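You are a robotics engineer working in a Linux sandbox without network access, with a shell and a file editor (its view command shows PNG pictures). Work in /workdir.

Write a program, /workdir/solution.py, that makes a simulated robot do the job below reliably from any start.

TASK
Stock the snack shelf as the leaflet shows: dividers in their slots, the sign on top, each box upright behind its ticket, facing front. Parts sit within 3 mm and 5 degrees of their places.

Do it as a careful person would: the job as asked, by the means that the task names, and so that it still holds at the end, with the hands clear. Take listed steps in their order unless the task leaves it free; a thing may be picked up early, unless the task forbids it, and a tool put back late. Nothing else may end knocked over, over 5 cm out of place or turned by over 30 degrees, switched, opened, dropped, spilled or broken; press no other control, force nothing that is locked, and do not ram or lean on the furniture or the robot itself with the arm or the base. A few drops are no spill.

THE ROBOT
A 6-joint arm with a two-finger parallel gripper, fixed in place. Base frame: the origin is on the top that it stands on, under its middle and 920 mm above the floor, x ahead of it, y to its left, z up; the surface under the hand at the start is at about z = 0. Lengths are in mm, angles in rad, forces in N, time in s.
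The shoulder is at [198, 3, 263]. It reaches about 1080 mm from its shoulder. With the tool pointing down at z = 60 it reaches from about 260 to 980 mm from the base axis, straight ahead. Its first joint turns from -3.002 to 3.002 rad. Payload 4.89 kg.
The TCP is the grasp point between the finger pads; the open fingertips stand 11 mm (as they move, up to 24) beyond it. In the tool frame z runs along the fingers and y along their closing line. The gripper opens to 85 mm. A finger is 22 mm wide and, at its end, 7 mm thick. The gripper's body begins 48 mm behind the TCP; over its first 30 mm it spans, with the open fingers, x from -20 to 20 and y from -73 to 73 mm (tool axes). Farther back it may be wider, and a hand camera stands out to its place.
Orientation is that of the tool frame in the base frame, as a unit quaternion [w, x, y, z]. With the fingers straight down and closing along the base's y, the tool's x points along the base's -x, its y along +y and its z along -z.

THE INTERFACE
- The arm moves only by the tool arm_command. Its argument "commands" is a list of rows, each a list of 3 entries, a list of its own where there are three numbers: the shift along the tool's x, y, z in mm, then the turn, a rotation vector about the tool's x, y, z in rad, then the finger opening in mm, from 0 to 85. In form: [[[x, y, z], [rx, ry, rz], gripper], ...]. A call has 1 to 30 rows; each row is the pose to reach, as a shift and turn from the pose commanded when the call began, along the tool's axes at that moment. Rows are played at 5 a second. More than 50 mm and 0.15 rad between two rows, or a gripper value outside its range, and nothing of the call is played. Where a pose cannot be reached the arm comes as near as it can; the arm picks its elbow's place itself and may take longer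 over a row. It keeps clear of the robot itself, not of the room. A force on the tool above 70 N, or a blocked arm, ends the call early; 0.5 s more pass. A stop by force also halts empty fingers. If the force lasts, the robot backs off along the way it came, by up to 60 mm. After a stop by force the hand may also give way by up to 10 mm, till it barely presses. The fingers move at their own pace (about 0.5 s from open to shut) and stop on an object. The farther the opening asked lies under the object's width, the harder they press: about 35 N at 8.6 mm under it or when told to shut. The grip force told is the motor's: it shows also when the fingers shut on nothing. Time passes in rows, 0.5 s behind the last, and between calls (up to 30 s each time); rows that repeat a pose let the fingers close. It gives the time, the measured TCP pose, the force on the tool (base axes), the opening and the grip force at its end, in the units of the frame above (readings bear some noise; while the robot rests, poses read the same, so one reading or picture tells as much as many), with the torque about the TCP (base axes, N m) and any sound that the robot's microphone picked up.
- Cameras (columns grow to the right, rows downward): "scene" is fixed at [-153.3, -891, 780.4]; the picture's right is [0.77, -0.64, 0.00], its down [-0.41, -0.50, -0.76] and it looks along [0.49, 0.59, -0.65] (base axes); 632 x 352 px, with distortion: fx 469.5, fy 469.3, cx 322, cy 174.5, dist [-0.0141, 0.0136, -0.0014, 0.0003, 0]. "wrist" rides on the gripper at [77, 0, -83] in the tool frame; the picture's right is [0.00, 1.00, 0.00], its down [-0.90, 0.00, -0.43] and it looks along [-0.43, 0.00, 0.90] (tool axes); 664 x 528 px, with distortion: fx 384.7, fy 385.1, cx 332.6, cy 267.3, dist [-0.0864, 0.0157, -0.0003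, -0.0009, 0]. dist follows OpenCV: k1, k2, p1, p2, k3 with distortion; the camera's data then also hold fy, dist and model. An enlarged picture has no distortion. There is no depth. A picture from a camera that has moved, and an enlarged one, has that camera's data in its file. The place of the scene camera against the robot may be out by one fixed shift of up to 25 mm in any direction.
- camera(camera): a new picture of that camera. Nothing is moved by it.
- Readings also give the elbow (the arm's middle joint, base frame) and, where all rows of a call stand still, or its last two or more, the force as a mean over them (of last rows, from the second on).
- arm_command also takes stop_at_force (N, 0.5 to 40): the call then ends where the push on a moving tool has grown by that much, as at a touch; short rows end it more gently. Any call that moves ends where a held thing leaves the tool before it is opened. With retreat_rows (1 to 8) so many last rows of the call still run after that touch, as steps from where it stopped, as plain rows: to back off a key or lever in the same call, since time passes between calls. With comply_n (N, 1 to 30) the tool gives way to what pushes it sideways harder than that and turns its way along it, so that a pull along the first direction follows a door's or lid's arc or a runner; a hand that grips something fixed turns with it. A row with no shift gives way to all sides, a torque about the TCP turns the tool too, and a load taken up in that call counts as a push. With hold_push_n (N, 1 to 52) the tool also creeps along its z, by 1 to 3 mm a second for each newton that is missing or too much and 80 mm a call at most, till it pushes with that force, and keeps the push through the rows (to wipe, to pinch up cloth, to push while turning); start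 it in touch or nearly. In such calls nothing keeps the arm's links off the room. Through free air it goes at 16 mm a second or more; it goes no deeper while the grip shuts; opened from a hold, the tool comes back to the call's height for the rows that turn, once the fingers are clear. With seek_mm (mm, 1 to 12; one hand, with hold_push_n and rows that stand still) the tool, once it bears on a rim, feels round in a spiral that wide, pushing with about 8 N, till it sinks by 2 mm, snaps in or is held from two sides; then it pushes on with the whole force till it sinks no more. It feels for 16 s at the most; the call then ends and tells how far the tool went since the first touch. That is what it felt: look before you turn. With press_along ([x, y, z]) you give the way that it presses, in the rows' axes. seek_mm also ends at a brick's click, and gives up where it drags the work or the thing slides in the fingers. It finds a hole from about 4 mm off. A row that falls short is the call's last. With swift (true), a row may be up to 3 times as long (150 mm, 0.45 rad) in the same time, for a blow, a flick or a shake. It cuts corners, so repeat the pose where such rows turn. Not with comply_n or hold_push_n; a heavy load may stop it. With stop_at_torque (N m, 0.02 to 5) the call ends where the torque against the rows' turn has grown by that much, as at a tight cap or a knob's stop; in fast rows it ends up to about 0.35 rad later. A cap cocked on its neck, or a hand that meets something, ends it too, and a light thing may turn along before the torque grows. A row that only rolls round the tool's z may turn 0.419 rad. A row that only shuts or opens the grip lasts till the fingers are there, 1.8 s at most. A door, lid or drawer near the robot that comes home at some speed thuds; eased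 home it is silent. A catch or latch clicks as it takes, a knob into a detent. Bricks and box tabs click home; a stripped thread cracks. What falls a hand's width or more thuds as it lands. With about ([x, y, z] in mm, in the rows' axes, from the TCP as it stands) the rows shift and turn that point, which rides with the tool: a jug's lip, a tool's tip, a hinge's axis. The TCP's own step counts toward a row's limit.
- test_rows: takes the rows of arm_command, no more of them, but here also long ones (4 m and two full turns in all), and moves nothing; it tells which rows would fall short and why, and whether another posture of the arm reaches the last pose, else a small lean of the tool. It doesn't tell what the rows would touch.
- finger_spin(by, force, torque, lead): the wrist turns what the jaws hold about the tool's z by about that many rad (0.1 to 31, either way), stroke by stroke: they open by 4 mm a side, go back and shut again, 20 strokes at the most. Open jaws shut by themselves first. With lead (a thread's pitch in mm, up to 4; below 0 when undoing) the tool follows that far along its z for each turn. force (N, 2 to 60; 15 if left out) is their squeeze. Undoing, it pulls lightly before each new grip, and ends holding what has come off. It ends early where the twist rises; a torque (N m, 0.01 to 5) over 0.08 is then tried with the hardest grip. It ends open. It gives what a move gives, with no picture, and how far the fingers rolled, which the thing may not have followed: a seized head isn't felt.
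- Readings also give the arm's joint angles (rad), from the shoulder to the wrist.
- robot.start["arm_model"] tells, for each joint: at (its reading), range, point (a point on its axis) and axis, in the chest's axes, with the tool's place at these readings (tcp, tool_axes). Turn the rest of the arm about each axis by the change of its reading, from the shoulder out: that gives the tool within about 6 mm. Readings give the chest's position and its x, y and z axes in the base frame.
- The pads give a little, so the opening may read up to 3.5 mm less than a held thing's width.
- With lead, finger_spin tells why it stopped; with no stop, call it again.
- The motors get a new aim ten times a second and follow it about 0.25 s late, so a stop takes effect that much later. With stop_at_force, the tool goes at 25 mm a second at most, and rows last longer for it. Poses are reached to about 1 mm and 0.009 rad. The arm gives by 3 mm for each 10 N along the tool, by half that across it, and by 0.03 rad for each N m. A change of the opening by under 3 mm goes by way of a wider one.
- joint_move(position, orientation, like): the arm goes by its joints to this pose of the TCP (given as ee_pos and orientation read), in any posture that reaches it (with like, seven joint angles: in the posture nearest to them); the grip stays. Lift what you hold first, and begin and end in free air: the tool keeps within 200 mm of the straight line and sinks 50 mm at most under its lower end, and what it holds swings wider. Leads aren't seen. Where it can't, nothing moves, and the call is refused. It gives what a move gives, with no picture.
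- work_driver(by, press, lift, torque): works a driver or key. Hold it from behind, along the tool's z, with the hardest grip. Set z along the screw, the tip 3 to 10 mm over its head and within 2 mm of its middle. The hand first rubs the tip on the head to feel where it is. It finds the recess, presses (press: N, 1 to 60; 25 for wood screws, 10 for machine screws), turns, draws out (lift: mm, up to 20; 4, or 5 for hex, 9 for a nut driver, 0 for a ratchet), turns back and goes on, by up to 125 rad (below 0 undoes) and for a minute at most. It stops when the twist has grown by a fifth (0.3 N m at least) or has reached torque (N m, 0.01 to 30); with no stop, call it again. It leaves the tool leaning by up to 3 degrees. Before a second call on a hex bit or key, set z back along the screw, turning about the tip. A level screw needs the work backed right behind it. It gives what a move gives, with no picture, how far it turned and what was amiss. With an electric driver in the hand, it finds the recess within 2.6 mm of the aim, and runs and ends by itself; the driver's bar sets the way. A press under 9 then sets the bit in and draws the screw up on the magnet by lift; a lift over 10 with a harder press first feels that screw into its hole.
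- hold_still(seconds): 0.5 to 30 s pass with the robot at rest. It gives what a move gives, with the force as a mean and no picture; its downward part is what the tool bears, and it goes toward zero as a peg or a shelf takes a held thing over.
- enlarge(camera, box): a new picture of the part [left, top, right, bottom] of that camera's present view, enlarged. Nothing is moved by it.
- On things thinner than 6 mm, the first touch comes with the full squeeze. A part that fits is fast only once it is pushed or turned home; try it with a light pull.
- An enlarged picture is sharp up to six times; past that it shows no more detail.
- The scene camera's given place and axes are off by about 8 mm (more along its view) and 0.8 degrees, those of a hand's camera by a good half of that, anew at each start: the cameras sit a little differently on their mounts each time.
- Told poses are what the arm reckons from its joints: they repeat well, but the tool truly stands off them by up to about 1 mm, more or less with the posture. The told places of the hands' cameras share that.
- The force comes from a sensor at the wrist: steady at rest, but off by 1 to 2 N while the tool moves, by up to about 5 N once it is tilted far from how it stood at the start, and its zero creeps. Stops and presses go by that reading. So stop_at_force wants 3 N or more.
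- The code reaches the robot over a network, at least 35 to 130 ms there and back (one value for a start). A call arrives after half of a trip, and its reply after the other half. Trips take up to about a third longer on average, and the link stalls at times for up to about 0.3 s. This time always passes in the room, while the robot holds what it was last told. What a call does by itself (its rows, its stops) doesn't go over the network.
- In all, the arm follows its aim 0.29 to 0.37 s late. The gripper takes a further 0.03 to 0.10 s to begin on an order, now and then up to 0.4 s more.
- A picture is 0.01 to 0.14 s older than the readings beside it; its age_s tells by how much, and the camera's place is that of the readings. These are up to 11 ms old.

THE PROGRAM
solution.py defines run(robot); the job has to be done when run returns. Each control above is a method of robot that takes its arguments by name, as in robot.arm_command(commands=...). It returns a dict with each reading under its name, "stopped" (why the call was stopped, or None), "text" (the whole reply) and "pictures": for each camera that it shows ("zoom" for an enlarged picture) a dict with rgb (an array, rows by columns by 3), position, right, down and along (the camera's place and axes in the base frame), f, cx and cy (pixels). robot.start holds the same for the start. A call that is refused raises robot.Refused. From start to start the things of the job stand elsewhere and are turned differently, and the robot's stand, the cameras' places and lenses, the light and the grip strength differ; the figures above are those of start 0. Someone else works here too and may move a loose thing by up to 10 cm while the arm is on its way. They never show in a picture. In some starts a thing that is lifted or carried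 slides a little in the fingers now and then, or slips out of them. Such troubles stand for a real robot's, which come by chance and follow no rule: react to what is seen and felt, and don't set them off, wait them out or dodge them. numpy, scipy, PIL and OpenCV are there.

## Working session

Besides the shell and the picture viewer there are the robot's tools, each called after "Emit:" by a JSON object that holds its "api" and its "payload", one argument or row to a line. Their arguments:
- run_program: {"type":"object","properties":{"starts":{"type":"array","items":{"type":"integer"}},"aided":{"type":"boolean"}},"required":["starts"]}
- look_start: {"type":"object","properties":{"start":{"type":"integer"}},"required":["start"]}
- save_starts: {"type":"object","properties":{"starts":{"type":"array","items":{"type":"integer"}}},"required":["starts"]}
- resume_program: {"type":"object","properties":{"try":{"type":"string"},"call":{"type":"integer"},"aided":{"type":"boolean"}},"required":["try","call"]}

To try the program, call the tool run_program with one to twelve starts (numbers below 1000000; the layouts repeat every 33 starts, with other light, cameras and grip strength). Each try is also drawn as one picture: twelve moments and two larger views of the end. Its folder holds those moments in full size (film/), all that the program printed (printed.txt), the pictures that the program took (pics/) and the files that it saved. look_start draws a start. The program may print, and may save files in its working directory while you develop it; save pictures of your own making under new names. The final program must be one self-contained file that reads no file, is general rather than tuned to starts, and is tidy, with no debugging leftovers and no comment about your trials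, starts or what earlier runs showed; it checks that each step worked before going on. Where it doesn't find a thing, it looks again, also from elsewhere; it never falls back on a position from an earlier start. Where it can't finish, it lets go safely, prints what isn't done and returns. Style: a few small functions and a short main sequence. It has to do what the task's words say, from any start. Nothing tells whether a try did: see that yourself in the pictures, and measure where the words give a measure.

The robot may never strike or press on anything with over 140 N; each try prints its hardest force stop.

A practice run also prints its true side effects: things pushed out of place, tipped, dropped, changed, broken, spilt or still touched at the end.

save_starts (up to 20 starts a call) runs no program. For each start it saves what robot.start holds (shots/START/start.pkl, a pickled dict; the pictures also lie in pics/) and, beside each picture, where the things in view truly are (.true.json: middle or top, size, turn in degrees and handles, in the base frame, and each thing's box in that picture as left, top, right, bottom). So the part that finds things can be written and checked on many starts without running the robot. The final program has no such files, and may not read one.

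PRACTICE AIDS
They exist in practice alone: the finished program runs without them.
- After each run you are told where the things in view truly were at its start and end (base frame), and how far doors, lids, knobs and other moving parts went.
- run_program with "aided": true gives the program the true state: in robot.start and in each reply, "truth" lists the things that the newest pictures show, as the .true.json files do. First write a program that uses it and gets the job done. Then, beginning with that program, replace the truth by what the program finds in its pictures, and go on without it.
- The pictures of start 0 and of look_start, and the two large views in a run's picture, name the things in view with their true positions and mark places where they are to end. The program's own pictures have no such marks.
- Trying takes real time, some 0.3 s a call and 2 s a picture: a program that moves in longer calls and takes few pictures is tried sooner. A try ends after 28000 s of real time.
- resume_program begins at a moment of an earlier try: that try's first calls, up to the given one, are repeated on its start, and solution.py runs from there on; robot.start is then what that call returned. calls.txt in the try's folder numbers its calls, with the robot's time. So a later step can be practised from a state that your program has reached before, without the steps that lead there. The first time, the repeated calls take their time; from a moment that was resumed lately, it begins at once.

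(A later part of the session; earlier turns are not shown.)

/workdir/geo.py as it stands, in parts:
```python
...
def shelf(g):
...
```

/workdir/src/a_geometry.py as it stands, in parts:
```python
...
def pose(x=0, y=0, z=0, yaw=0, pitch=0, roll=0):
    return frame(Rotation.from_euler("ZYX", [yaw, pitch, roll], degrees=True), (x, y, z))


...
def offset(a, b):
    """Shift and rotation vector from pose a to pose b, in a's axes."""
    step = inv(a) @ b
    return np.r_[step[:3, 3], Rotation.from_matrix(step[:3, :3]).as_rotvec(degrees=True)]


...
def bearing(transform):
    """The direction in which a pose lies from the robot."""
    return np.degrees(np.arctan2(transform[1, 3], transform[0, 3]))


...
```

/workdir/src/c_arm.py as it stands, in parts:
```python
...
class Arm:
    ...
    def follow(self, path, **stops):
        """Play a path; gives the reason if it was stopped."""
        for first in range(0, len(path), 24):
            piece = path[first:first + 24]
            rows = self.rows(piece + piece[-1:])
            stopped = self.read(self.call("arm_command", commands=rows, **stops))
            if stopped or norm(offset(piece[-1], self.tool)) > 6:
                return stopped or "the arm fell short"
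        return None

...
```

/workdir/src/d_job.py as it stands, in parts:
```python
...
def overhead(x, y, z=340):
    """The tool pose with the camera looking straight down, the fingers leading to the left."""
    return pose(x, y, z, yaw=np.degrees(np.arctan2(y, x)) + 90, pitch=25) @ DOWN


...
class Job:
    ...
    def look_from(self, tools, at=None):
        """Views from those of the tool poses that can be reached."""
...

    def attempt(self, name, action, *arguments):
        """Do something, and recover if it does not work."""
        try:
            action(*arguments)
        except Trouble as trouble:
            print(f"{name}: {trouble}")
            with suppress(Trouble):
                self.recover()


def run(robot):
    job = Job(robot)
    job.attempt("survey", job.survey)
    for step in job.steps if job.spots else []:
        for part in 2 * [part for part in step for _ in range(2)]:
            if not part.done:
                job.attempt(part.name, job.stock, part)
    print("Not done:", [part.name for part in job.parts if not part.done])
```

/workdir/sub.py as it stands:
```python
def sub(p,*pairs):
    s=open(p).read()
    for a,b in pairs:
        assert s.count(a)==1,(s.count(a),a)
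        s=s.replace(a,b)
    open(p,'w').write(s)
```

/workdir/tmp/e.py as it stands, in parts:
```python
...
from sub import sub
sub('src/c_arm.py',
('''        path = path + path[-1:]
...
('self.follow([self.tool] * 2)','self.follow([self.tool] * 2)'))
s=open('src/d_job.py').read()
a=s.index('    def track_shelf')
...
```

```bash
cd /workdir && grep -B12 -A6 "TROUBLE oats the arm fell" runs/062_start105/log.txt | cut -c1-210; echo; grep -B8 -A3 "TROUBLE wafers stopped in row 16" runs/062_start106/log.txt | cut -c1-230; grep -c "fell short" runs/04[3-7]*/log.txt runs/061*/log.txt | grep -v ":0"
```

```text
   #88 view 28
     fit sightings [ 0.4  2.8 -0.4] 0.57 [  0.4   2.8 179.5] 0.57
     fit top [ 0.  0. -0.] support 0.53
   #89 arm_c n=2 t=143 [368.3, 346.3, 178.1] F [2.2, 0.9, -0.2] w 35.3 0.1  
        err [-0.1  0.5 -0.3] [ 4. -4. -0.] dz
   #90 arm_c n=16 t=146 [368.6, 346.3, 126.2] F [2.3, 0.6, 0.2] w 35.3 0.0 stopped in row 13: the force on the tool changed by as much as was asked; the commanded pose now lies on the row's line, as far along a
!! TROUBLE wafers stopped in row 13: the force on the tool changed by as much as was asked; the commanded pose now lies on the row's line, as far along as the tool got
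   #91 arm_c n=6 t=148 [368.6, 346.4, 186.7] F [2.1, 0.3, -0.6] w 35.3 0.1  
        err [0.  0.1 0.5] [ 0. -2. -1.] dz
== oats (289.3 -415.3 96.1 | -86.8) real 268 cpu 69
  plan flip False cost 0.2 span 30 lean 0 tilt 0 tip [  0.   0. -40.] final True at (289.3 -415.3 96.1 | -86.8)
   #94 arm_c n=22 t=154 [284.0, -414.5, 151.5] F [0.8, -0.1, -0.4] w 60.5 0.1  
!! TROUBLE oats the arm fell short
   #95 arm_c n=7 t=156 [284.3, -414.5, 211.6] F [0.1, 0.7, -0.5] w 60.5 0.1  
        err [0.3 0.  0.1] [ 0. -2.  0.] dz
== oats (289.3 -415.3 96.1 | -86.8) real 275 cpu 69
  plan flip False cost 0.2 span 30 lean 0 tilt 0 tip [  0.   0. -40.] final True at (289.3 -415.3 96.1 | -86.8)
   #98 arm_c n=3 t=158 [289.7, -415.5, 154.5] F [-0.1, 0.2, -0.2] w 60.5 0.0  
        err [ 0.4 -0.2  0.1] [-0.  2. -1.] dz

   #195 arm_c n=10 t=263 [368.8, 258.5, 340.1] F [-1.9, -0.8, 0.0] w 85.1 0.1  
        err [0.2 0.4 0.1] [1. 1. 2.] dz
   #196 joint n=0 t=268 [368.8, 258.5, 340.0] F [-1.2, -0.8, 0.7] w 85.1 0.1  
   #197 test: would fall short: row 8, 9, 10, 11, 12 (row 8: the arm would meet the robot's body; short by 58.0 mm
   #198 test: would fall short: row 7, 8, 9, 10, 11, 12, 13, 14, 15 (row 7: the arm would meet the robot's body; s
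   #199 test: would fall short: row 8 (row 8: the arm would meet the robot's body; short by 52.0 mm and 0.052 rad;
  plan flip True cost 44.3 span 30 lean 90 tilt 60 tip [-12.5   0.  -14.5] final False at (292.9 181.0 65.2 | -92.0)
   #202 arm_c n=16 t=286 [298.7, 177.3, 157.7] F [-0.1, -1.4, 1.8] w 85.1 0.0 stopped in row 16: the arm was blocked; the commanded pose is now the measured one 
!! TROUBLE wafers stopped in row 16: the arm was blocked; the commanded pose is now the measured one
   #203 arm_c n=7 t=287 [298.5, 178.1, 175.5] F [-0.2, -1.7, 1.0] w 85.1 0.0  
== wafers None real 439 cpu 98
   #205 arm_c n=15 t=291 [368.7, 258.7, 340.1] F [-1.0, -1.0, 0.9] w 85.1 0.0  
--
  seek found (96, 30, 66) (292.7 181.1 65.8 | -93.4)
   #241 arm_c n=25 t=331 [367.6, 291.5, 339.9] F [0.9, -0.6, 1.3] w 85.1 0.0  
   #242 arm_c n=10 t=334 [368.8, 258.2, 340.3] F [-1.4, -0.7, 0.6] w 85.1 0.1  
        err [0.2 0.1 0.3] [ 1. -0. -0.] dz
   #243 joint n=0 t=339 [368.5, 257.9, 339.8] F [-0.3, -0.7, 0.5] w 85.1 0.2  
   #244 test: would fall short: row 7, 8, 9, 10, 11 (row 7: the arm would meet the robot's body; short by 69.0 mm 
  plan flip True cost 45.1 span 30 lean 90 tilt 60 tip [-12.5   0.  -14.5] final False at (292.7 181.1 65.8 | -93.4)
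   #247 arm_c n=16 t=354 [300.3, 179.5, 160.8] F [0.2, -1.8, 2.7] w 85.1 0.0 stopped in row 16: the arm was blocked (forearm on something outside); the commanded pose is now the measured one 
!! TROUBLE wafers stopped in row 16: the arm was blocked (forearm on something outside); the commanded pose is now the measured one
   #248 arm_c n=7 t=356 [300.5, 179.9, 205.7] F [-0.2, -2.3, 1.1] w 85.1 0.1  
== fig rolls (354.1 -290.4 78.4 | -88.8) real 523 cpu 118
   #249 test: would fall short: row 1, 2, 3, 4, 5, 6, 7, 8, 9, 10, 11, 12, 13, 14 (row 1: the arm would meet the r
```

View /workdir/runs/062_start106/film.png

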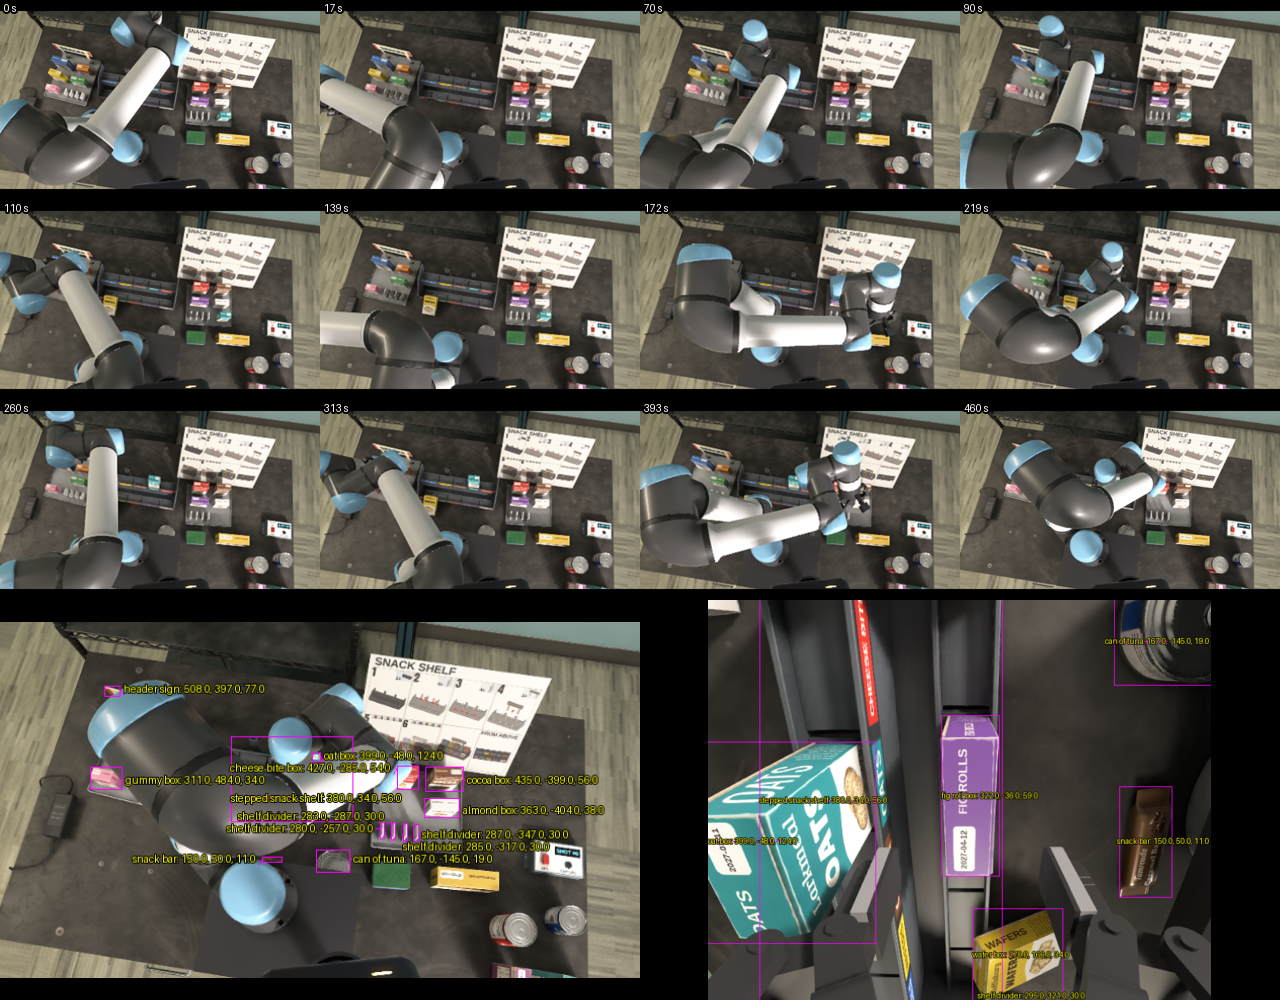

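```bash
cd /workdir && python3 - <<'E'
from sub import sub
sub('src/c_arm.py',
 ('''norm(offset(piece[-1], self.tool)) > 6:''','''norm(offset(piece[-1], self.tool)) > 6 + len(piece) / 4:'''))
sub('src/d_job.py',
 ('''    def attempt(self, name''','''    def withdraw(self):
        """Lift the hand high above the shelf."""
        self.look_from([overhead(*(pose(yaw=bearing(self.shelf.at)) @ pose(420, 35))[:2, 3])])

    def attempt(self, name'''),
 ('''    job.attempt("survey", job.survey)
    for step in job.steps if job.spots else []:
        for part in 2 * [part for part in step for _ in range(2)]:
            if not part.done:
                job.attempt(part.name, job.stock, part)
''','''    job.attempt("survey", job.survey)
    if job.spots:
        for step in job.steps:
            for part in 2 * [part for part in step for _ in range(2)]:
                if not part.done:
                    job.attempt(part.name, job.stock, part)
        job.attempt("withdrawal", job.withdraw)
'''))
E
sed -i 's/^TEST = .*/TEST = None/' src/z_debug.py && ./build.sh
```

```text
1356 solution.py
```

Emit:
{"api": "run_program", "payload": {
  "starts": [132,133,153,154,158,137,138,139,140,141,142,143],
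  "aided": true
}}

```text
start 132: the program ran to its end; ended at 845 s after 540 calls; force stops 0; side effects: none; picture: runs/063_start132/film.png
truly, at the start (base frame, mm): stepped snack shelf middle [328.0, -171.0, 56.0], turned 86.0 degrees; gummy box middle [300.0, 230.0, 34.0], turned -20.0 degrees; shelf divider middle [296.0, 189.0, 30.0], turned -96.0 degrees; mint box middle [362.0, 131.0, 39.0], turned -95.0 degrees; shelf divider middle [293.0, 159.0, 30.0], turned -96.0 degrees; toffee box middle [434.0, 124.0, 37.0], turned -94.0 degrees; shelf divider middle [288.0, -512.0, 30.0], turned -91.0 degrees; fig roll box middle [361.0, -463.0, 41.0], turned -94.0 degrees; shelf divider middle [289.0, -482.0, 30.0], turned -91.0 degrees; almond box middle [359.0, -577.0, 38.0], turned -90.0 degrees; pretzel box middle [445.0, 238.0, 54.0], turned -97.0 degrees; shelf divider middle [290.0, 130.0, 30.0], turned -96.0 degrees; wafer box middle [374.0, 245.0, 52.0], turned -99.0 degrees; shelf divider middle [287.0, 100.0, 30.0], turned -96.0 degrees; cocoa box middle [431.0, -578.0, 56.0], turned -89.0 degrees; shelf divider middle [289.0, -452.0, 30.0], turned -91.0 degrees
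truly, at the end (base frame, mm): stepped snack shelf middle [328.0, -171.0, 56.0], turned 86.0 degrees; gummy box middle [371.0, -342.0, 52.0], turned 86.0 degrees; shelf divider middle [316.0, -56.0, 90.0], turned -94.0 degrees; mint box middle [376.0, -269.0, 57.0], turned 86.0 degrees; shelf divider middle [378.0, -226.0, 34.0], turned -94.0 degrees; toffee box middle [382.0, -188.0, 55.0], turned 86.0 degrees; shelf divider middle [288.0, -530.0, 13.0], turned 88.0 degrees; fig roll box middle [387.0, -102.0, 59.0], turned 86.0 degrees; shelf divider middle [305.0, -199.0, 90.0], turned -94.0 degrees; almond box middle [394.0, -14.0, 56.0], turned 86.0 degrees; pretzel box middle [297.0, -320.0, 128.0], turned 86.0 degrees; wafer box middle [303.0, -238.0, 126.0], turned 86.0 degrees; shelf divider middle [383.0, -152.0, 34.0], turned -94.0 degrees; cocoa box middle [308.0, -158.0, 130.0], turned 86.0 degrees; shelf divider middle [300.0, -273.0, 90.0], turned -94.0 degrees; oat box middle [313.0, -86.0, 124.0], turned 86.0 degrees
front divider 1: stopped in row 7: the held thing left the tool; the commanded pose is now the measured one
front divider 1: there is no way to take it
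front divider 1: there is no way to take it
front divider 1: there is no way to take it
Not done: ['front divider 1']

start 133: the program ran to its end; ended at 789 s after 491 calls; force stops 0; side effects: none; picture: runs/063_start133/film.png
truly, at the start (base frame, mm): stepped snack shelf middle [277.0, 185.0, 56.0], turned -49.0 degrees; gummy box middle [-52.0, 458.0, 34.0], turned -40.0 degrees; shelf divider middle [3.0, 409.0, 30.0], turned -42.0 degrees; mint box middle [89.0, 428.0, 39.0], turned -41.0 degrees; shelf divider middle [25.0, 389.0, 30.0], turned -42.0 degrees; shelf divider middle [502.0, -96.0, 30.0], turned -43.0 degrees; fig roll box middle [514.0, -8.0, 41.0], turned -46.0 degrees; shelf divider middle [480.0, -75.0, 30.0], turned -43.0 degrees; almond box middle [598.0, -85.0, 38.0], turned -42.0 degrees; pretzel box middle [69.0, 557.0, 54.0], turned 150.0 degrees; shelf divider middle [47.0, 368.0, 30.0], turned -42.0 degrees; wafer box middle [-2.0, 493.0, 52.0], turned -71.0 degrees; shelf divider middle [70.0, 348.0, 30.0], turned -42.0 degrees; cocoa box middle [646.0, -32.0, 56.0], turned -41.0 degrees; shelf divider middle [458.0, -55.0, 30.0], turned -43.0 degrees; oat box middle [557.0, -146.0, 50.0], turned -41.0 degrees
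truly, at the end (base frame, mm): stepped snack shelf middle [277.0, 185.0, 56.0], turned -49.0 degrees; gummy box middle [126.0, 278.0, 52.0], turned -49.0 degrees; shelf divider middle [202.0, 188.0, 34.0], turned -49.0 degrees; mint box middle [174.0, 221.0, 57.0], turned -50.0 degrees; shelf divider middle [313.0, 58.0, 34.0], turned -49.0 degrees; toffee box middle [226.0, 161.0, 55.0], turned -49.0 degrees; shelf divider middle [226.0, 278.0, 90.0], turned -49.0 degrees; fig roll box middle [283.0, 95.0, 59.0], turned -50.0 degrees; shelf divider middle [326.0, 160.0, 90.0], turned -49.0 degrees; almond box middle [340.0, 28.0, 56.0], turned -49.0 degrees; pretzel box middle [193.0, 315.0, 128.0], turned -49.0 degrees; shelf divider middle [146.0, 255.0, 34.0], turned -49.0 degrees; wafer box middle [-3.0, 494.0, 52.0], turned -72.0 degrees; shelf divider middle [250.0, 132.0, 34.0], turned -49.0 degrees; cocoa box middle [300.0, 190.0, 130.0], turned -49.0 degrees; shelf divider middle [274.0, 221.0, 90.0], turned -50.0 degrees
wafers: there is no way there
wafers: the grasp missed
wafers: there is no way there
wafers: the grasp missed
Not done: ['wafers']

start 153: the program ran to its end; ended at 798 s after 466 calls; force stops 0; side effects: none; picture: runs/063_start153/film.png
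truly, at the start (base frame, mm): stepped snack shelf middle [324.0, -164.0, 56.0], turned -96.0 degrees; gummy box middle [315.0, 279.0, 34.0], turned -95.0 degrees; shelf divider middle [306.0, 205.0, 30.0], turned -97.0 degrees; mint box middle [371.0, 146.0, 39.0], turned -96.0 degrees; shelf divider middle [302.0, 175.0, 30.0], turned -97.0 degrees; toffee box middle [443.0, 137.0, 37.0], turned -95.0 degrees; shelf divider middle [280.0, -532.0, 30.0], turned -84.0 degrees; fig roll box middle [346.0, -474.0, 41.0], turned -87.0 degrees; shelf divider middle [277.0, -502.0, 30.0], turned -84.0 degrees; almond box middle [358.0, -587.0, 38.0], turned -83.0 degrees; pretzel box middle [457.0, 250.0, 54.0], turned -98.0 degrees; shelf divider middle [299.0, 146.0, 30.0], turned -97.0 degrees; wafer box middle [385.0, 259.0, 52.0], turned -100.0 degrees; shelf divider middle [295.0, 116.0, 30.0], turned -97.0 degrees; cocoa box middle [430.0, -580.0, 56.0], turned -82.0 degrees; shelf divider middle [274.0, -473.0, 30.0], turned -84.0 degrees
truly, at the end (base frame, mm): stepped snack shelf middle [324.0, -164.0, 56.0], turned -96.0 degrees; gummy box middle [287.0, 10.0, 52.0], turned -96.0 degrees; shelf divider middle [267.0, -180.0, 34.0], turned -96.0 degrees; mint box middle [280.0, -63.0, 57.0], turned -96.0 degrees; shelf divider middle [276.0, -107.0, 34.0], turned -96.0 degrees; toffee box middle [273.0, -144.0, 55.0], turned -96.0 degrees; shelf divider middle [257.0, -277.0, 34.0], turned -96.0 degrees; fig roll box middle [262.0, -229.0, 59.0], turned -96.0 degrees; shelf divider middle [347.0, -137.0, 90.0], turned -96.0 degrees; almond box middle [252.0, -318.0, 56.0], turned -97.0 degrees; pretzel box middle [361.0, -15.0, 128.0], turned -96.0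 degrees; shelf divider middle [284.0, -21.0, 34.0], turned -96.0 degrees; wafer box middle [352.0, -101.0, 126.0], turned -96.0 degrees; shelf divider middle [332.0, -279.0, 90.0], turned -96.0 degrees; cocoa box middle [344.0, -177.0, 130.0], turned -96.0 degrees; shelf divider middle [340.0, -217.0, 90.0], turned -96.0 degrees
Not done: []

start 154: the program ran to its end; ended at 797 s after 507 calls; force stops 0; side effects: none; picture: runs/063_start154/film.png
truly, at the start (base frame, mm): stepped snack shelf middle [289.0, 173.0, 56.0], turned -44.0 degrees; gummy box middle [-46.0, 463.0, 34.0], turned -51.0 degrees; shelf divider middle [-2.0, 404.0, 30.0], turned -53.0 degrees; mint box middle [87.0, 406.0, 39.0], turned -52.0 degrees; shelf divider middle [16.0, 380.0, 30.0], turned -53.0 degrees; shelf divider middle [508.0, -106.0, 30.0], turned -45.0 degrees; fig roll box middle [523.0, -19.0, 41.0], turned -48.0 degrees; shelf divider middle [487.0, -85.0, 30.0], turned -45.0 degrees; almond box middle [620.0, -110.0, 38.0], turned -34.0 degrees; pretzel box middle [75.0, 541.0, 54.0], turned -54.0 degrees; shelf divider middle [34.0, 356.0, 30.0], turned -53.0 degrees; wafer box middle [18.0, 497.0, 52.0], turned -56.0 degrees; shelf divider middle [53.0, 332.0, 30.0], turned -53.0 degrees; cocoa box middle [654.0, -50.0, 56.0], turned -43.0 degrees; shelf divider middle [465.0, -63.0, 30.0], turned -45.0 degrees; oat box middle [560.0, -159.0, 50.0], turned -43.0 degrees
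truly, at the end (base frame, mm): stepped snack shelf middle [289.0, 173.0, 56.0], turned -44.0 degrees; gummy box middle [130.0, 250.0, 52.0], turned -44.0 degrees; shelf divider middle [337.0, 50.0, 34.0], turned 136.0 degrees; mint box middle [183.0, 200.0, 57.0], turned -45.0 degrees; shelf divider middle [268.0, 118.0, 34.0], turned -44.0 degrees; toffee box middle [240.0, 144.0, 55.0], turned -44.0 degrees; shelf divider middle [283.0, 209.0, 90.0], turned -44.0 degrees; fig roll box middle [302.0, 84.0, 59.0], turned -44.0 degrees; shelf divider middle [229.0, 261.0, 90.0], turned -44.0 degrees; almond box middle [365.0, 23.0, 56.0], turned -44.0 degrees; pretzel box middle [195.0, 294.0, 128.0], turned -44.0 degrees; shelf divider middle [385.0, 108.0, 90.0], turned -44.0 degrees; wafer box middle [256.0, 234.0, 126.0], turned -44.0 degrees; shelf divider middle [152.0, 230.0, 34.0], turned -44.0 degrees; cocoa box middle [311.0, 180.0, 130.0], turned -45.0 degrees; shelf divider middle [215.0, 170.0, 34.0], turned -44.0 degrees
mints: stopped in row 14: the force on the tool changed by as much as was asked; the commanded pose now lies on the row's line, as far along as the tool got
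mints: stopped in row 14: the force on the tool changed by as much as was asked; the commanded pose now lies on the row's line, as far along as the tool got
Not done: []

start 158: the program ran to its end; ended at 858 s after 524 calls; force stops 0; side effects: snack wafer broken; picture: runs/063_start158/film.png
truly, at the start (base frame, mm): stepped snack shelf middle [288.0, 182.0, 56.0], turned -51.0 degrees; gummy box middle [-31.0, 442.0, 34.0], turned -158.0 degrees; shelf divider middle [-5.0, 409.0, 30.0], turned -49.0 degrees; mint box middle [95.0, 422.0, 39.0], turned 133.0 degrees; shelf divider middle [15.0, 386.0, 30.0], turned -49.0 degrees; toffee box middle [138.0, 465.0, 37.0], turned -47.0 degrees; shelf divider middle [511.0, -119.0, 30.0], turned -43.0 degrees; fig roll box middle [523.0, -31.0, 41.0], turned -46.0 degrees; shelf divider middle [490.0, -98.0, 30.0], turned -43.0 degrees; almond box middle [607.0, -109.0, 38.0], turned -42.0 degrees; pretzel box middle [63.0, 551.0, 54.0], turned -50.0 degrees; shelf divider middle [34.0, 364.0, 30.0], turned -49.0 degrees; wafer box middle [9.0, 504.0, 52.0], turned -52.0 degrees; shelf divider middle [54.0, 341.0, 30.0], turned -49.0 degrees; cocoa box middle [656.0, -56.0, 56.0], turned -41.0 degrees; shelf divider middle [468.0, -78.0, 30.0], turned -43.0 degrees
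truly, at the end (base frame, mm): stepped snack shelf middle [288.0, 182.0, 56.0], turned -51.0 degrees; gummy box middle [138.0, 278.0, 52.0], turned -50.0 degrees; shelf divider middle [158.0, 254.0, 34.0], turned -51.0 degrees; mint box middle [185.0, 222.0, 57.0], turned -51.0 degrees; shelf divider middle [261.0, 130.0, 34.0], turned -51.0 degrees; toffee box middle [236.0, 158.0, 55.0], turned -51.0 degrees; shelf divider middle [238.0, 275.0, 90.0], turned -51.0 degrees; fig roll box middle [291.0, 91.0, 59.0], turned -51.0 degrees; shelf divider middle [286.0, 218.0, 90.0], turned -51.0 degrees; almond box middle [346.0, 24.0, 56.0], turned -51.0 degrees; pretzel box middle [207.0, 312.0, 128.0], turned -50.0 degrees; shelf divider middle [213.0, 187.0, 34.0], turned -50.0 degrees; wafer box middle [261.0, 246.0, 126.0], turned -50.0 degrees; shelf divider middle [322.0, 55.0, 34.0], turned -51.0 degrees; cocoa box middle [312.0, 187.0, 130.0], turned -50.0 degrees; shelf divider middle [336.0, 156.0, 90.0], turned -51.0 degrees
front divider 1: the arm fell short
front divider 1: the arm fell short
Not done: []

start 137: the program ran to its end; ended at 802 s after 461 calls; force stops 0; side effects: none; picture: runs/063_start137/film.png
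truly, at the start (base frame, mm): stepped snack shelf middle [369.0, -13.0, 56.0], turned -89.0 degrees; gummy box middle [316.0, 429.0, 34.0], turned -91.0 degrees; shelf divider middle [311.0, 355.0, 30.0], turned -93.0 degrees; mint box middle [380.0, 300.0, 39.0], turned -92.0 degrees; shelf divider middle [310.0, 325.0, 30.0], turned -93.0 degrees; toffee box middle [452.0, 296.0, 37.0], turned -91.0 degrees; shelf divider middle [277.0, -348.0, 30.0], turned -92.0 degrees; fig roll box middle [351.0, -300.0, 41.0], turned -95.0 degrees; shelf divider middle [278.0, -318.0, 30.0], turned -92.0 degrees; almond box middle [339.0, -425.0, 38.0], turned -122.0 degrees; pretzel box middle [459.0, 409.0, 54.0], turned -94.0 degrees; shelf divider middle [308.0, 295.0, 30.0], turned -93.0 degrees; wafer box middle [406.0, 417.0, 52.0], turned 88.0 degrees; shelf divider middle [306.0, 265.0, 30.0], turned -93.0 degrees; cocoa box middle [419.0, -417.0, 56.0], turned -90.0 degrees; shelf divider middle [280.0, -288.0, 30.0], turned -92.0 degrees
truly, at the end (base frame, mm): stepped snack shelf middle [369.0, -13.0, 56.0], turned -89.0 degrees; gummy box middle [313.0, 156.0, 52.0], turned -89.0 degrees; shelf divider middle [317.0, -133.0, 34.0], turned 91.0 degrees; mint box middle [314.0, 83.0, 57.0], turned -89.0 degrees; shelf divider middle [391.0, -126.0, 90.0], turned -89.0 degrees; toffee box middle [314.0, 2.0, 55.0], turned -89.0 degrees; shelf divider middle [314.0, 125.0, 34.0], turned 91.0 degrees; fig roll box middle [316.0, -86.0, 59.0], turned -90.0 degrees; shelf divider middle [389.0, 92.0, 90.0], turned -89.0 degrees; almond box middle [316.0, -172.0, 56.0], turned -90.0 degrees; pretzel box middle [388.0, 139.0, 128.0], turned -89.0 degrees; shelf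 divider middle [315.0, -36.0, 34.0], turned -89.0 degrees; wafer box middle [389.0, 57.0, 126.0], turned -89.0 degrees; shelf divider middle [315.0, 38.0, 34.0], turned -89.0 degrees; cocoa box middle [390.0, -22.0, 130.0], turned -90.0 degrees; shelf divider middle [389.0, 17.0, 90.0], turned -89.0 degrees
Not done: []

start 138: the program ran to its end; ended at 709 s after 450 calls; force stops 0; side effects: none; picture: runs/063_start138/film.png
truly, at the start (base frame, mm): stepped snack shelf middle [360.0, 30.0, 56.0], turned -98.0 degrees; gummy box middle [257.0, 468.0, 34.0], turned -65.0 degrees; shelf divider middle [264.0, 401.0, 30.0], turned -95.0 degrees; mint box middle [332.0, 345.0, 39.0], turned -94.0 degrees; shelf divider middle [262.0, 372.0, 30.0], turned -95.0 degrees; toffee box middle [404.0, 339.0, 37.0], turned -93.0 degrees; shelf divider middle [285.0, -340.0, 30.0], turned -88.0 degrees; fig roll box middle [355.0, -287.0, 41.0], turned -91.0 degrees; shelf divider middle [284.0, -310.0, 30.0], turned -88.0 degrees; almond box middle [360.0, -401.0, 38.0], turned -87.0 degrees; pretzel box middle [413.0, 452.0, 54.0], turned -96.0 degrees; shelf divider middle [259.0, 342.0, 30.0], turned -95.0 degrees; wafer box middle [341.0, 458.0, 52.0], turned -98.0 degrees; shelf divider middle [257.0, 312.0, 30.0], turned -95.0 degrees; cocoa box middle [431.0, -398.0, 56.0], turned -86.0 degrees; shelf divider middle [283.0, -280.0, 30.0], turned -88.0 degrees
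truly, at the end (base frame, mm): stepped snack shelf middle [360.0, 30.0, 56.0], turned -98.0 degrees; gummy box middle [327.0, 206.0, 52.0], turned -98.0 degrees; shelf divider middle [303.0, 14.0, 34.0], turned -98.0 degrees; mint box middle [320.0, 132.0, 57.0], turned -98.0 degrees; shelf divider middle [313.0, 88.0, 34.0], turned -98.0 degrees; toffee box middle [307.0, 51.0, 55.0], turned -98.0 degrees; shelf divider middle [395.0, 130.0, 90.0], turned 82.0 degrees; fig roll box middle [297.0, -35.0, 59.0], turned -98.0 degrees; shelf divider middle [385.0, 56.0, 90.0], turned -98.0 degrees; almond box middle [285.0, -121.0, 56.0], turned -98.0 degrees; pretzel box middle [401.0, 178.0, 128.0], turned -98.0 degrees; shelf divider middle [325.0, 174.0, 34.0], turned -98.0 degrees; wafer box middle [390.0, 94.0, 126.0], turned -98.0 degrees; shelf divider middle [290.0, -81.0, 34.0], turned -97.0 degrees; cocoa box middle [381.0, 17.0, 130.0], turned -98.0 degrees; shelf divider middle [366.0, -85.0, 90.0], turned -98.0 degrees
Not done: []

start 139: the program ran to its end; ended at 729 s after 448 calls; force stops 0; side effects: none; picture: runs/063_start139/film.png
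truly, at the start (base frame, mm): stepped snack shelf middle [380.0, 34.0, 56.0], turned -91.0 degrees; gummy box middle [311.0, 484.0, 34.0], turned -94.0 degrees; shelf divider middle [304.0, 411.0, 30.0], turned -96.0 degrees; mint box middle [371.0, 353.0, 39.0], turned -95.0 degrees; shelf divider middle [301.0, 381.0, 30.0], turned -96.0 degrees; toffee box middle [443.0, 346.0, 37.0], turned -94.0 degrees; shelf divider middle [287.0, -347.0, 30.0], turned -86.0 degrees; fig roll box middle [355.0, -291.0, 41.0], turned -89.0 degrees; shelf divider middle [285.0, -317.0, 30.0], turned -86.0 degrees; almond box middle [363.0, -404.0, 38.0], turned -85.0 degrees; pretzel box middle [454.0, 460.0, 54.0], turned -97.0 degrees; shelf divider middle [298.0, 351.0, 30.0], turned -96.0 degrees; wafer box middle [382.0, 467.0, 52.0], turned -99.0 degrees; shelf divider middle [295.0, 321.0, 30.0], turned -96.0 degrees; cocoa box middle [435.0, -399.0, 56.0], turned -84.0 degrees; shelf divider middle [283.0, -287.0, 30.0], turned -86.0 degrees
truly, at the end (base frame, mm): stepped snack shelf middle [380.0, 34.0, 56.0], turned -91.0 degrees; gummy box middle [327.0, 205.0, 52.0], turned -91.0 degrees; shelf divider middle [324.0, 12.0, 34.0], turned -91.0 degrees; mint box middle [326.0, 132.0, 57.0], turned -91.0 degrees; shelf divider middle [326.0, 87.0, 34.0], turned -91.0 degrees; toffee box middle [324.0, 50.0, 55.0], turned -91.0 degrees; shelf divider middle [401.0, 63.0, 90.0], turned -91.0 degrees; fig roll box middle [322.0, -36.0, 59.0], turned -91.0 degrees; shelf divider middle [403.0, 138.0, 90.0], turned -91.0 degrees; almond box middle [320.0, -125.0, 56.0], turned -91.0 degrees; pretzel box middle [402.0, 186.0, 128.0], turned -91.0 degrees; shelf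 divider middle [398.0, -80.0, 90.0], turned -91.0 degrees; wafer box middle [401.0, 102.0, 126.0], turned -91.0 degrees; shelf divider middle [322.0, -84.0, 34.0], turned -91.0 degrees; cocoa box middle [400.0, 24.0, 130.0], turned -91.0 degrees; shelf divider middle [329.0, 173.0, 34.0], turned -91.0 degrees
Not done: []

start 140: the program ran to its end; ended at 700 s after 452 calls; force stops 0; side effects: none; picture: runs/063_start140/film.png
truly, at the start (base frame, mm): stepped snack shelf middle [372.0, 35.0, 56.0], turned -96.0 degrees; mint box middle [367.0, 340.0, 39.0], turned -85.0 degrees; shelf divider middle [294.0, 356.0, 30.0], turned -86.0 degrees; toffee box middle [439.0, 346.0, 37.0], turned -84.0 degrees; shelf divider middle [288.0, -334.0, 30.0], turned -92.0 degrees; fig roll box middle [362.0, -286.0, 41.0], turned -95.0 degrees; shelf divider middle [290.0, -304.0, 30.0], turned -92.0 degrees; almond box middle [358.0, -400.0, 38.0], turned -91.0 degrees; pretzel box middle [431.0, 459.0, 54.0], turned -87.0 degrees; shelf divider middle [296.0, 326.0, 30.0], turned -86.0 degrees; wafer box middle [359.0, 454.0, 52.0], turned -89.0 degrees; shelf divider middle [298.0, 296.0, 30.0], turned -86.0 degrees; cocoa box middle [430.0, -402.0, 56.0], turned -90.0 degrees; shelf divider middle [291.0, -274.0, 30.0], turned -92.0 degrees; oat box middle [286.0, -408.0, 50.0], turned -90.0 degrees; shelf divider middle [292.0, -244.0, 30.0], turned -92.0 degrees
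truly, at the end (base frame, mm): stepped snack shelf middle [372.0, 35.0, 56.0], turned -96.0 degrees; gummy box middle [335.0, 208.0, 52.0], turned -96.0 degrees; shelf divider middle [315.0, 18.0, 34.0], turned -96.0 degrees; mint box middle [328.0, 135.0, 57.0], turned -96.0 degrees; shelf divider middle [388.0, -19.0, 90.0], turned -96.0 degrees; toffee box middle [319.0, 56.0, 55.0], turned -97.0 degrees; shelf divider middle [395.0, 62.0, 90.0], turned -96.0 degrees; fig roll box middle [310.0, -30.0, 59.0], turned -96.0 degrees; shelf divider middle [404.0, 136.0, 90.0], turned -96.0 degrees; almond box middle [300.0, -118.0, 56.0], turned -96.0 degrees; pretzel box middle [409.0, 183.0, 128.0], turned -96.0 degrees; shelf divider middle [324.0, 92.0, 34.0], turned -96.0 degrees; wafer box middle [400.0, 99.0, 126.0], turned -96.0 degrees; shelf divider middle [305.0, -78.0, 34.0], turned -96.0 degrees; cocoa box middle [392.0, 22.0, 130.0], turned -96.0 degrees; shelf divider middle [333.0, 178.0, 34.0], turned -96.0 degrees
Not done: []

start 141: the program ran to its end; ended at 707 s after 449 calls; force stops 0; side effects: none; picture: runs/063_start141/film.png
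truly, at the start (base frame, mm): stepped snack shelf middle [391.0, 33.0, 56.0], turned -89.0 degrees; gummy box middle [233.0, 487.0, 34.0], turned 158.0 degrees; shelf divider middle [233.0, 396.0, 30.0], turned -87.0 degrees; mint box middle [307.0, 348.0, 39.0], turned -86.0 degrees; shelf divider middle [234.0, 366.0, 30.0], turned -87.0 degrees; toffee box middle [379.0, 351.0, 37.0], turned -85.0 degrees; shelf divider middle [286.0, -339.0, 30.0], turned -90.0 degrees; fig roll box middle [351.0, -277.0, 41.0], turned 103.0 degrees; shelf divider middle [286.0, -309.0, 30.0], turned -90.0 degrees; almond box middle [363.0, -417.0, 38.0], turned 126.0 degrees; pretzel box middle [374.0, 465.0, 54.0], turned -88.0 degrees; shelf divider middle [235.0, 336.0, 30.0], turned -87.0 degrees; wafer box middle [302.0, 462.0, 52.0], turned -90.0 degrees; shelf divider middle [237.0, 306.0, 30.0], turned -87.0 degrees; cocoa box middle [430.0, -402.0, 56.0], turned -88.0 degrees; shelf divider middle [286.0, -279.0, 30.0], turned -90.0 degrees
truly, at the end (base frame, mm): stepped snack shelf middle [391.0, 33.0, 56.0], turned -89.0 degrees; gummy box middle [332.0, 200.0, 52.0], turned -89.0 degrees; shelf divider middle [337.0, 8.0, 34.0], turned -89.0 degrees; mint box middle [334.0, 128.0, 57.0], turned -89.0 degrees; shelf divider middle [334.0, 170.0, 34.0], turned -89.0 degrees; toffee box middle [336.0, 45.0, 55.0], turned -88.0 degrees; fig roll box middle [339.0, -38.0, 59.0], turned -89.0 degrees; almond box middle [341.0, -129.0, 56.0], turned -89.0 degrees; pretzel box middle [408.0, 187.0, 128.0], turned -89.0 degrees; shelf divider middle [335.0, 83.0, 34.0], turned -89.0 degrees; wafer box middle [411.0, 99.0, 126.0], turned -88.0 degrees; shelf divider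 middle [339.0, -88.0, 34.0], turned -89.0 degrees; cocoa box middle [413.0, 25.0, 130.0], turned -89.0 degrees; shelf divider middle [414.0, -81.0, 90.0], turned -89.0 degrees; oat box middle [415.0, -50.0, 124.0], turned -89.0 degrees; shelf divider middle [413.0, -18.0, 90.0], turned -88.0 degrees
Not done: []

start 142: the program ran to its end; ended at 747 s after 455 calls; force stops 0; side effects: none; picture: runs/063_start142/film.png
truly, at the start (base frame, mm): stepped snack shelf middle [379.0, 22.0, 56.0], turned -92.0 degrees; gummy box middle [264.0, 479.0, 34.0], turned -87.0 degrees; shelf divider middle [265.0, 405.0, 30.0], turned -89.0 degrees; mint box middle [337.0, 355.0, 39.0], turned -88.0 degrees; shelf divider middle [265.0, 375.0, 30.0], turned -89.0 degrees; toffee box middle [409.0, 355.0, 37.0], turned -87.0 degrees; shelf divider middle [287.0, -326.0, 30.0], turned -91.0 degrees; fig roll box middle [359.0, -276.0, 41.0], turned -94.0 degrees; shelf divider middle [287.0, -296.0, 30.0], turned -91.0 degrees; almond box middle [358.0, -390.0, 38.0], turned -90.0 degrees; pretzel box middle [408.0, 469.0, 54.0], turned -90.0 degrees; shelf divider middle [265.0, 345.0, 30.0], turned -89.0 degrees; wafer box middle [336.0, 469.0, 52.0], turned -92.0 degrees; shelf divider middle [266.0, 315.0, 30.0], turned -89.0 degrees; cocoa box middle [430.0, -391.0, 56.0], turned -89.0 degrees; shelf divider middle [287.0, -266.0, 30.0], turned -91.0 degrees
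truly, at the end (base frame, mm): stepped snack shelf middle [379.0, 22.0, 56.0], turned -92.0 degrees; gummy box middle [328.0, 192.0, 52.0], turned -92.0 degrees; shelf divider middle [324.0, 0.0, 34.0], turned -92.0 degrees; mint box middle [326.0, 117.0, 57.0], turned -92.0 degrees; shelf divider middle [398.0, -30.0, 90.0], turned -92.0 degrees; toffee box middle [323.0, 38.0, 55.0], turned -92.0 degrees; shelf divider middle [325.0, 75.0, 34.0], turned -92.0 degrees; fig roll box middle [321.0, -50.0, 59.0], turned -92.0 degrees; shelf divider middle [320.0, -97.0, 34.0], turned -92.0 degrees; almond box middle [319.0, -137.0, 56.0], turned -92.0 degrees; pretzel box middle [404.0, 174.0, 128.0], turned -92.0 degrees; shelf divider middle [402.0, 125.0, 90.0], turned -92.0 degrees; wafer box middle [400.0, 87.0, 126.0], turned -92.0 degrees; shelf divider middle [396.0, -93.0, 90.0], turned -92.0 degrees; cocoa box middle [399.0, 9.0, 130.0], turned -92.0 degrees; shelf divider middle [328.0, 161.0, 34.0], turned -92.0 degrees
Not done: []

start 143: the program ran to its end; ended at 754 s after 464 calls; force stops 0; side effects: none; picture: runs/063_start143/film.png
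truly, at the start (base frame, mm): stepped snack shelf middle [340.0, 25.0, 56.0], turned -83.0 degrees; gummy box middle [290.0, 471.0, 34.0], turned -96.0 degrees; shelf divider middle [280.0, 397.0, 30.0], turned -98.0 degrees; mint box middle [345.0, 337.0, 39.0], turned -97.0 degrees; shelf divider middle [276.0, 368.0, 30.0], turned -98.0 degrees; toffee box middle [422.0, 342.0, 37.0], turned 126.0 degrees; shelf divider middle [284.0, -343.0, 30.0], turned -87.0 degrees; fig roll box middle [354.0, -289.0, 41.0], turned -90.0 degrees; shelf divider middle [283.0, -313.0, 30.0], turned -87.0 degrees; almond box middle [359.0, -403.0, 38.0], turned -86.0 degrees; pretzel box middle [432.0, 440.0, 54.0], turned -99.0 degrees; shelf divider middle [272.0, 338.0, 30.0], turned -98.0 degrees; wafer box middle [360.0, 450.0, 52.0], turned -101.0 degrees; shelf divider middle [268.0, 308.0, 30.0], turned -98.0 degrees; cocoa box middle [431.0, -399.0, 56.0], turned -85.0 degrees; shelf divider middle [281.0, -283.0, 30.0], turned -87.0 degrees
truly, at the end (base frame, mm): stepped snack shelf middle [340.0, 25.0, 56.0], turned -82.0 degrees; gummy box middle [264.0, 185.0, 52.0], turned -83.0 degrees; shelf divider middle [302.0, -101.0, 34.0], turned 97.0 degrees; mint box middle [274.0, 113.0, 57.0], turned -83.0 degrees; shelf divider middle [269.0, 155.0, 34.0], turned -82.0 degrees; toffee box middle [284.0, 32.0, 55.0], turned -82.0 degrees; shelf divider middle [357.0, 57.0, 90.0], turned -83.0 degrees; fig roll box middle [296.0, -54.0, 59.0], turned -82.0 degrees; shelf divider middle [279.0, 69.0, 34.0], turned -82.0 degrees; almond box middle [307.0, -140.0, 56.0], turned -83.0 degrees; pretzel box middle [341.0, 178.0, 128.0], turned -83.0 degrees; shelf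 divider middle [347.0, 131.0, 90.0], turned -82.0 degrees; wafer box middle [352.0, 94.0, 126.0], turned -83.0 degrees; shelf divider middle [376.0, -85.0, 90.0], turned -83.0 degrees; cocoa box middle [361.0, 17.0, 130.0], turned -82.0 degrees; shelf divider middle [289.0, -5.0, 34.0], turned -82.0 degrees
Not done: []
```

```bash
cd /workdir; cat > lg2.sh <<'E'
#!/bin/sh
# lg2.sh RUN NAME [width] : all attempts of a part
awk -v n="== $2" '/^== /{f=(index($0,n)==1)} f' runs/$1/log.txt | grep -v "^        err" | sed -e 's/stopped in row \([0-9]*\): the force on the tool changed.*/TOUCH \1/' -e 's/stopped in row \([0-9]*\): the held thing left.*/LEFT \1/' -e 's/arm_c //' -e 's/  */ /g' -e 's/would fall short: //' | cut -c1-${3:-150}
E
chmod +x lg2.sh; ./lg2.sh 063_start133 wafers | head -60; echo; ./lg2.sh 063_start158 wafers | head -30; grep -H "SQUEEZE 2[6-8]" runs/063*/log.txt | sed 's/runs.063_start//; s/.log.txt: *SQUEEZE//; s/None//' | cut -c1-40 | tr '\n' ';'
```

```text
== wafers (-2.3 494.0 99.9 | -71.5) real 819 cpu 54
 #265 test: row 10, 11, 12, 13, 14 (row 10: the arm would meet the robot's body; short by 30.0
 #266 test: row 8, 9, 10, 11, 12 (row 8: the arm would meet the robot's body; short by 30.0 mm
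 #267 test: row 10, 11, 12, 13, 14 (row 10: the arm would meet the robot's body; short by 25.0
 #268 test: row 8, 9, 10, 11, 12 (row 8: the arm would meet the robot's body; short by 25.0 mm
 #269 test: row 8, 9, 10, 11, 12 (row 8: the arm would meet the robot's body; short by 55.0 mm
 #270 test: row 9, 10, 11, 12, 13 (row 9: the arm would meet the robot's body; short by 55.0 m
 #271 test: row 9, 10, 11, 12 (row 9: the arm would meet the robot's body; short by 96.0 mm an
 #272 test: row 11, 12, 13, 14 (row 11: the arm would meet the robot's body; short by 96.0 mm 
 #274 n=7 t=421 [369.2, 258.4, 340.5] F [0.8, 0.0, 1.4] w 60.2 0.0 
 #275 joint n=0 t=425 [368.8, 258.3, 340.7] F [1.5, 0.4, 0.3] w 60.2 0.0 
 plan flip True cost 11.7 span 30 lean 9 tilt 0 tip [ -0. 0. -28.] final True at (-2.3 494.0 99.9 | -71.5)
!! TROUBLE wafers there is no way there
 #277 n=5 t=428 [369.2, 258.3, 380.1] F [1.8, -1.0, 0.2] w 60.2 0.1 
== wafers (-2.3 494.0 99.9 | -71.5) real 838 cpu 57
 plan flip True cost 11.7 span 30 lean 9 tilt 0 tip [ 0. 0. -28.] final True at (-2.3 494.0 99.9 | -71.5)
 #280 n=14 t=433 [-2.0, 493.4, 169.9] F [1.6, 0.2, 0.5] w 60.2 0.1 
 #281 view 55
 fit sightings [-2.2 -1.3 -0.2] 0.87 [-2.2 -1.3 -0.2] 0.87
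 fit top [ 0.2 0.1 -0.2] support 0.92
 #282 n=2 t=434 [-4.6, 495.9, 170.0] F [1.3, 0.2, 0.5] w 44.2 0.1 
 #283 n=16 t=438 [-4.3, 495.5, 95.5] F [0.8, 0.4, 0.5] w 44.2 0.0 
 #284 n=3 t=440 [-3.7, 495.4, 94.9] F [1.2, 0.5, 0.1] w 29.1 0.1 LEFT 3
 SQUEEZE 28.8 29.1 0.1 LEFT 3
 #285 n=3 t=442 [-3.7, 495.4, 94.9] F [1.4, 0.5, -0.3] w 44.2 0.1 
!! TROUBLE wafers the grasp missed
 #286 n=7 t=444 [-3.7, 495.2, 155.1] F [1.8, 0.0, -0.8] w 44.2 0.0 
== wafers (-4.0 495.4 100.1 | -71.9) real 1009 cpu 66
 #350 test: row 9, 10, 11, 12, 13 (row 9: the arm would meet the robot's body; short by 33.0 m
 #351 test: row 9, 10, 11, 12, 13 (row 9: the arm would meet the robot's body; short by 33.0 m
 #352 test: row 9, 10, 11, 12, 13 (row 9: the arm would meet the robot's body; short by 29.0 m
 #353 test: row 9, 10, 11, 12, 13 (row 9: the arm would meet the robot's body; short by 29.0 m
 #354 test: row 10, 11, 12, 13, 14 (row 10: the arm would meet the robot's body; short by 59.0
 #355 test: row 9, 10, 11, 12, 13 (row 9: the arm would meet the robot's body; short by 59.0 m
 #356 test: row 11, 12, 13, 14 (row 11: the arm would meet the robot's body; short by 101.0 mm
 #357 test: row 10, 11, 12, 13 (row 10: the arm would meet the robot's body; short by 101.0 mm
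 #359 n=25 t=560 [380.8, 222.0, 319.4] F [1.9, -0.7, 0.3] w 60.2 0.2 
 #360 n=7 t=562 [368.2, 258.1, 340.5] F [1.9, -1.0, -0.1] w 60.5 0.0 
 #361 joint n=0 t=567 [367.8, 258.2, 340.8] F [1.9, -0.4, 1.0] w 60.5 0.1 
 plan flip True cost 11.7 span 30 lean 9 tilt 0 tip [ -0. 0. -28.] final True at (-4.0 495.4 100.1 | -71.9)
!! TROUBLE wafers there is no way there
 #363 n=5 t=569 [368.0, 258.3, 380.3] F [1.2, -0.6, 0.3] w 60.5 0.0 
== wafers (-4.0 495.4 100.1 | -71.9) real 1036 cpu 73
 plan flip True cost 11.7 span 30 lean 9 tilt 0 tip [ 0. 0. -28.] final True at (-4.0 495.4 100.1 | -71.9)
 #366 n=14 t=574 [-3.1, 496.9, 170.9] F [2.0, 0.3, 0.1] w 60.5 0.0 
 #367 view 71
 fit sightings [ 0.5 -0.9 -0.1] 0.81 [ 0.5 -0.9 -0.1] 0.81
 fit top [ 0. 0. -0.1] support 0.59
 #368 n=2 t=576 [-4.3, 494.2, 170.7] F [1.8, -0.5, -0.4] w 44.5 0.0 
 #369 n=17 t=580 [-5.3, 495.4, 95.4] F [1.3, 0.1, 0.6] w 44.2 0.1 
 #370 n=3 t=581 [-5.3, 495.4, 95.4] F [1.2, 0.5, 0.6] w 28.5 0.2 
 SQUEEZE 28.4 28.5 0.2 None
 #371 n=3 t=583 [-5.3, 495.4, 95.4] F [1.2, 0.3, 0.7] w 44.5 0.0 
!! TROUBLE wafers the grasp missed
 #372 n=7 t=585 [-5.5, 494.9, 155.9] F [1.4, -0.3, 0.1] w 44.5 0.1 

== wafers (9.6 503.1 100.0 | -52.5) real 946 cpu 57
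 #313 test: row 9, 10, 11, 12, 13 (row 9: the arm would meet the robot's body; short by 35.0 m
 #314 test: row 8, 9, 10, 11, 12 (row 8: the arm would meet the robot's body; short by 35.0 mm
 #315 test: row 8, 9, 10, 11, 12 (row 8: the arm would meet the robot's body; short by 32.0 mm
 #316 test: row 9, 10, 11, 12, 13 (row 9: the arm would meet the robot's body; short by 32.0 m
 #317 test: row 8, 9, 10, 11, 12 (row 8: the arm would meet the robot's body; short by 59.0 mm
 #318 test: row 9, 10, 11, 12, 13 (row 9: the arm would meet the robot's body; short by 59.0 m
 #319 test: row 10, 11, 12, 13 (row 10: the arm would meet the robot's body; short by 106.0 mm
 #320 test: row 9, 10, 11, 12 (row 9: the arm would meet the robot's body; short by 106.0 mm a
 #322 n=7 t=507 [368.5, 257.7, 339.3] F [-1.5, -0.1, -0.3] w 60.0 0.1 
 #323 joint n=0 t=513 [368.0, 257.9, 338.8] F [-0.9, 0.4, 0.3] w 60.0 0.1 
 plan flip True cost 11.7 span 30 lean 9 tilt 0 tip [ -0. 0. -28.] final True at (9.6 503.1 100.0 | -52.5)
 #326 n=25 t=519 [117.7, 352.3, 200.7] F [1.7, -0.1, 0.3] w 60.0 0.0 
 #327 n=11 t=522 [8.7, 502.6, 169.5] F [0.6, -0.6, -0.6] w 60.0 0.1 
 #328 view 61
 fit sightings [-2.4 -0.5 0.1] 0.81 [-2.4 -0.5 0.1] 0.81
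 fit top [-0.1 0.1 -0.1] support 0.91
 #329 n=2 t=523 [8.6, 504.6, 169.5] F [0.4, 0.1, -0.3] w 44.1 0.0 
 #330 n=16 t=527 [8.4, 505.3, 95.8] F [0.5, -0.1, -0.7] w 44.1 0.0 
 #331 n=3 t=529 [8.4, 505.3, 95.9] F [0.6, -0.3, -0.5] w 29.6 1.9 
 SQUEEZE 28.8 29.6 1.9 None
 #332 view 62
 held truth - belief [ 0.7 -0.3 0. ] -53.0 0
 #333 n=5 t=531 [8.3, 505.2, 120.6] F [0.3, 0.0, -0.9] w 29.6 1.3 
 #335 n=14 t=534 [248.3, 236.4, 303.4] F [0.2, 0.1, -0.6] w 29.6 1.7 
 #336 view 63
 held truth - belief [ 0.2 -0.7 -0. ] -51.0 9
 TRUTH wafer box [9.0, 505.0, 52.0] -53.0 -> [254.0, 240.0, 260.0] -51.0 9
 fit check_hold [ 0. -0. 0.] marks 155
 fit track_shelf [-1.8 -0. 0.1 0. 0. 0. ] support 0.67 (287.3 183.1 -0.5 | -50.6)
132 27.0 34.4 34.7 ;132 28.8 29.7 2.2 ;132 27.6 27.2 2.4 ;132 27.6 27.2 1.8 ;133 28.8 29.1 0.1 stopped in row 3: the ;133 28.4 28.5 0.2 ;133 27.6 28.2 0.7 ;133 27.6 27.5 1.6 ;137 28.8 29.4 2.0 ;137 27.6 27.3 2.1 ;137 27.6 27.3 2.0 ;138 28.8 29.6 2.1 ;138 27.6 26.8 2.2 ;138 27.6 27.2 1.3 ;139 28.8 29.6 2.7 ;139 27.6 27.9 1.1 ;139 27.6 27.9 1.2 ;140 28.8 29.4 2.0 ;140 27.6 26.9 2.1 ;140 27.6 26.9 2.3 ;141 28.8 29.5 2.2 ;141 27.6 27.2 1.9 ;141 27.6 26.7 2.0 ;142 28.8 29.4 3.0 ;142 27.6 28.2 1.4 ;142 27.6 28.2 0.7 ;143 28.8 28.8 8.4 ;143 27.6 26.9 2.1 ;143 27.6 26.3 2.5 ;153 28.8 29.5 1.8 ;153 27.6 26.8 2.4 ;153 27.6 26.4 2.4 ;154 28.8 29.9 1.4 ;154 27.6 27.4 1.9 ;154 27.6 27.4 1.7 ;158 28.8 29.6 1.9 ;158 27.6 25.5 4.5 ;158 27.6 27.7 1.3 ;
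```

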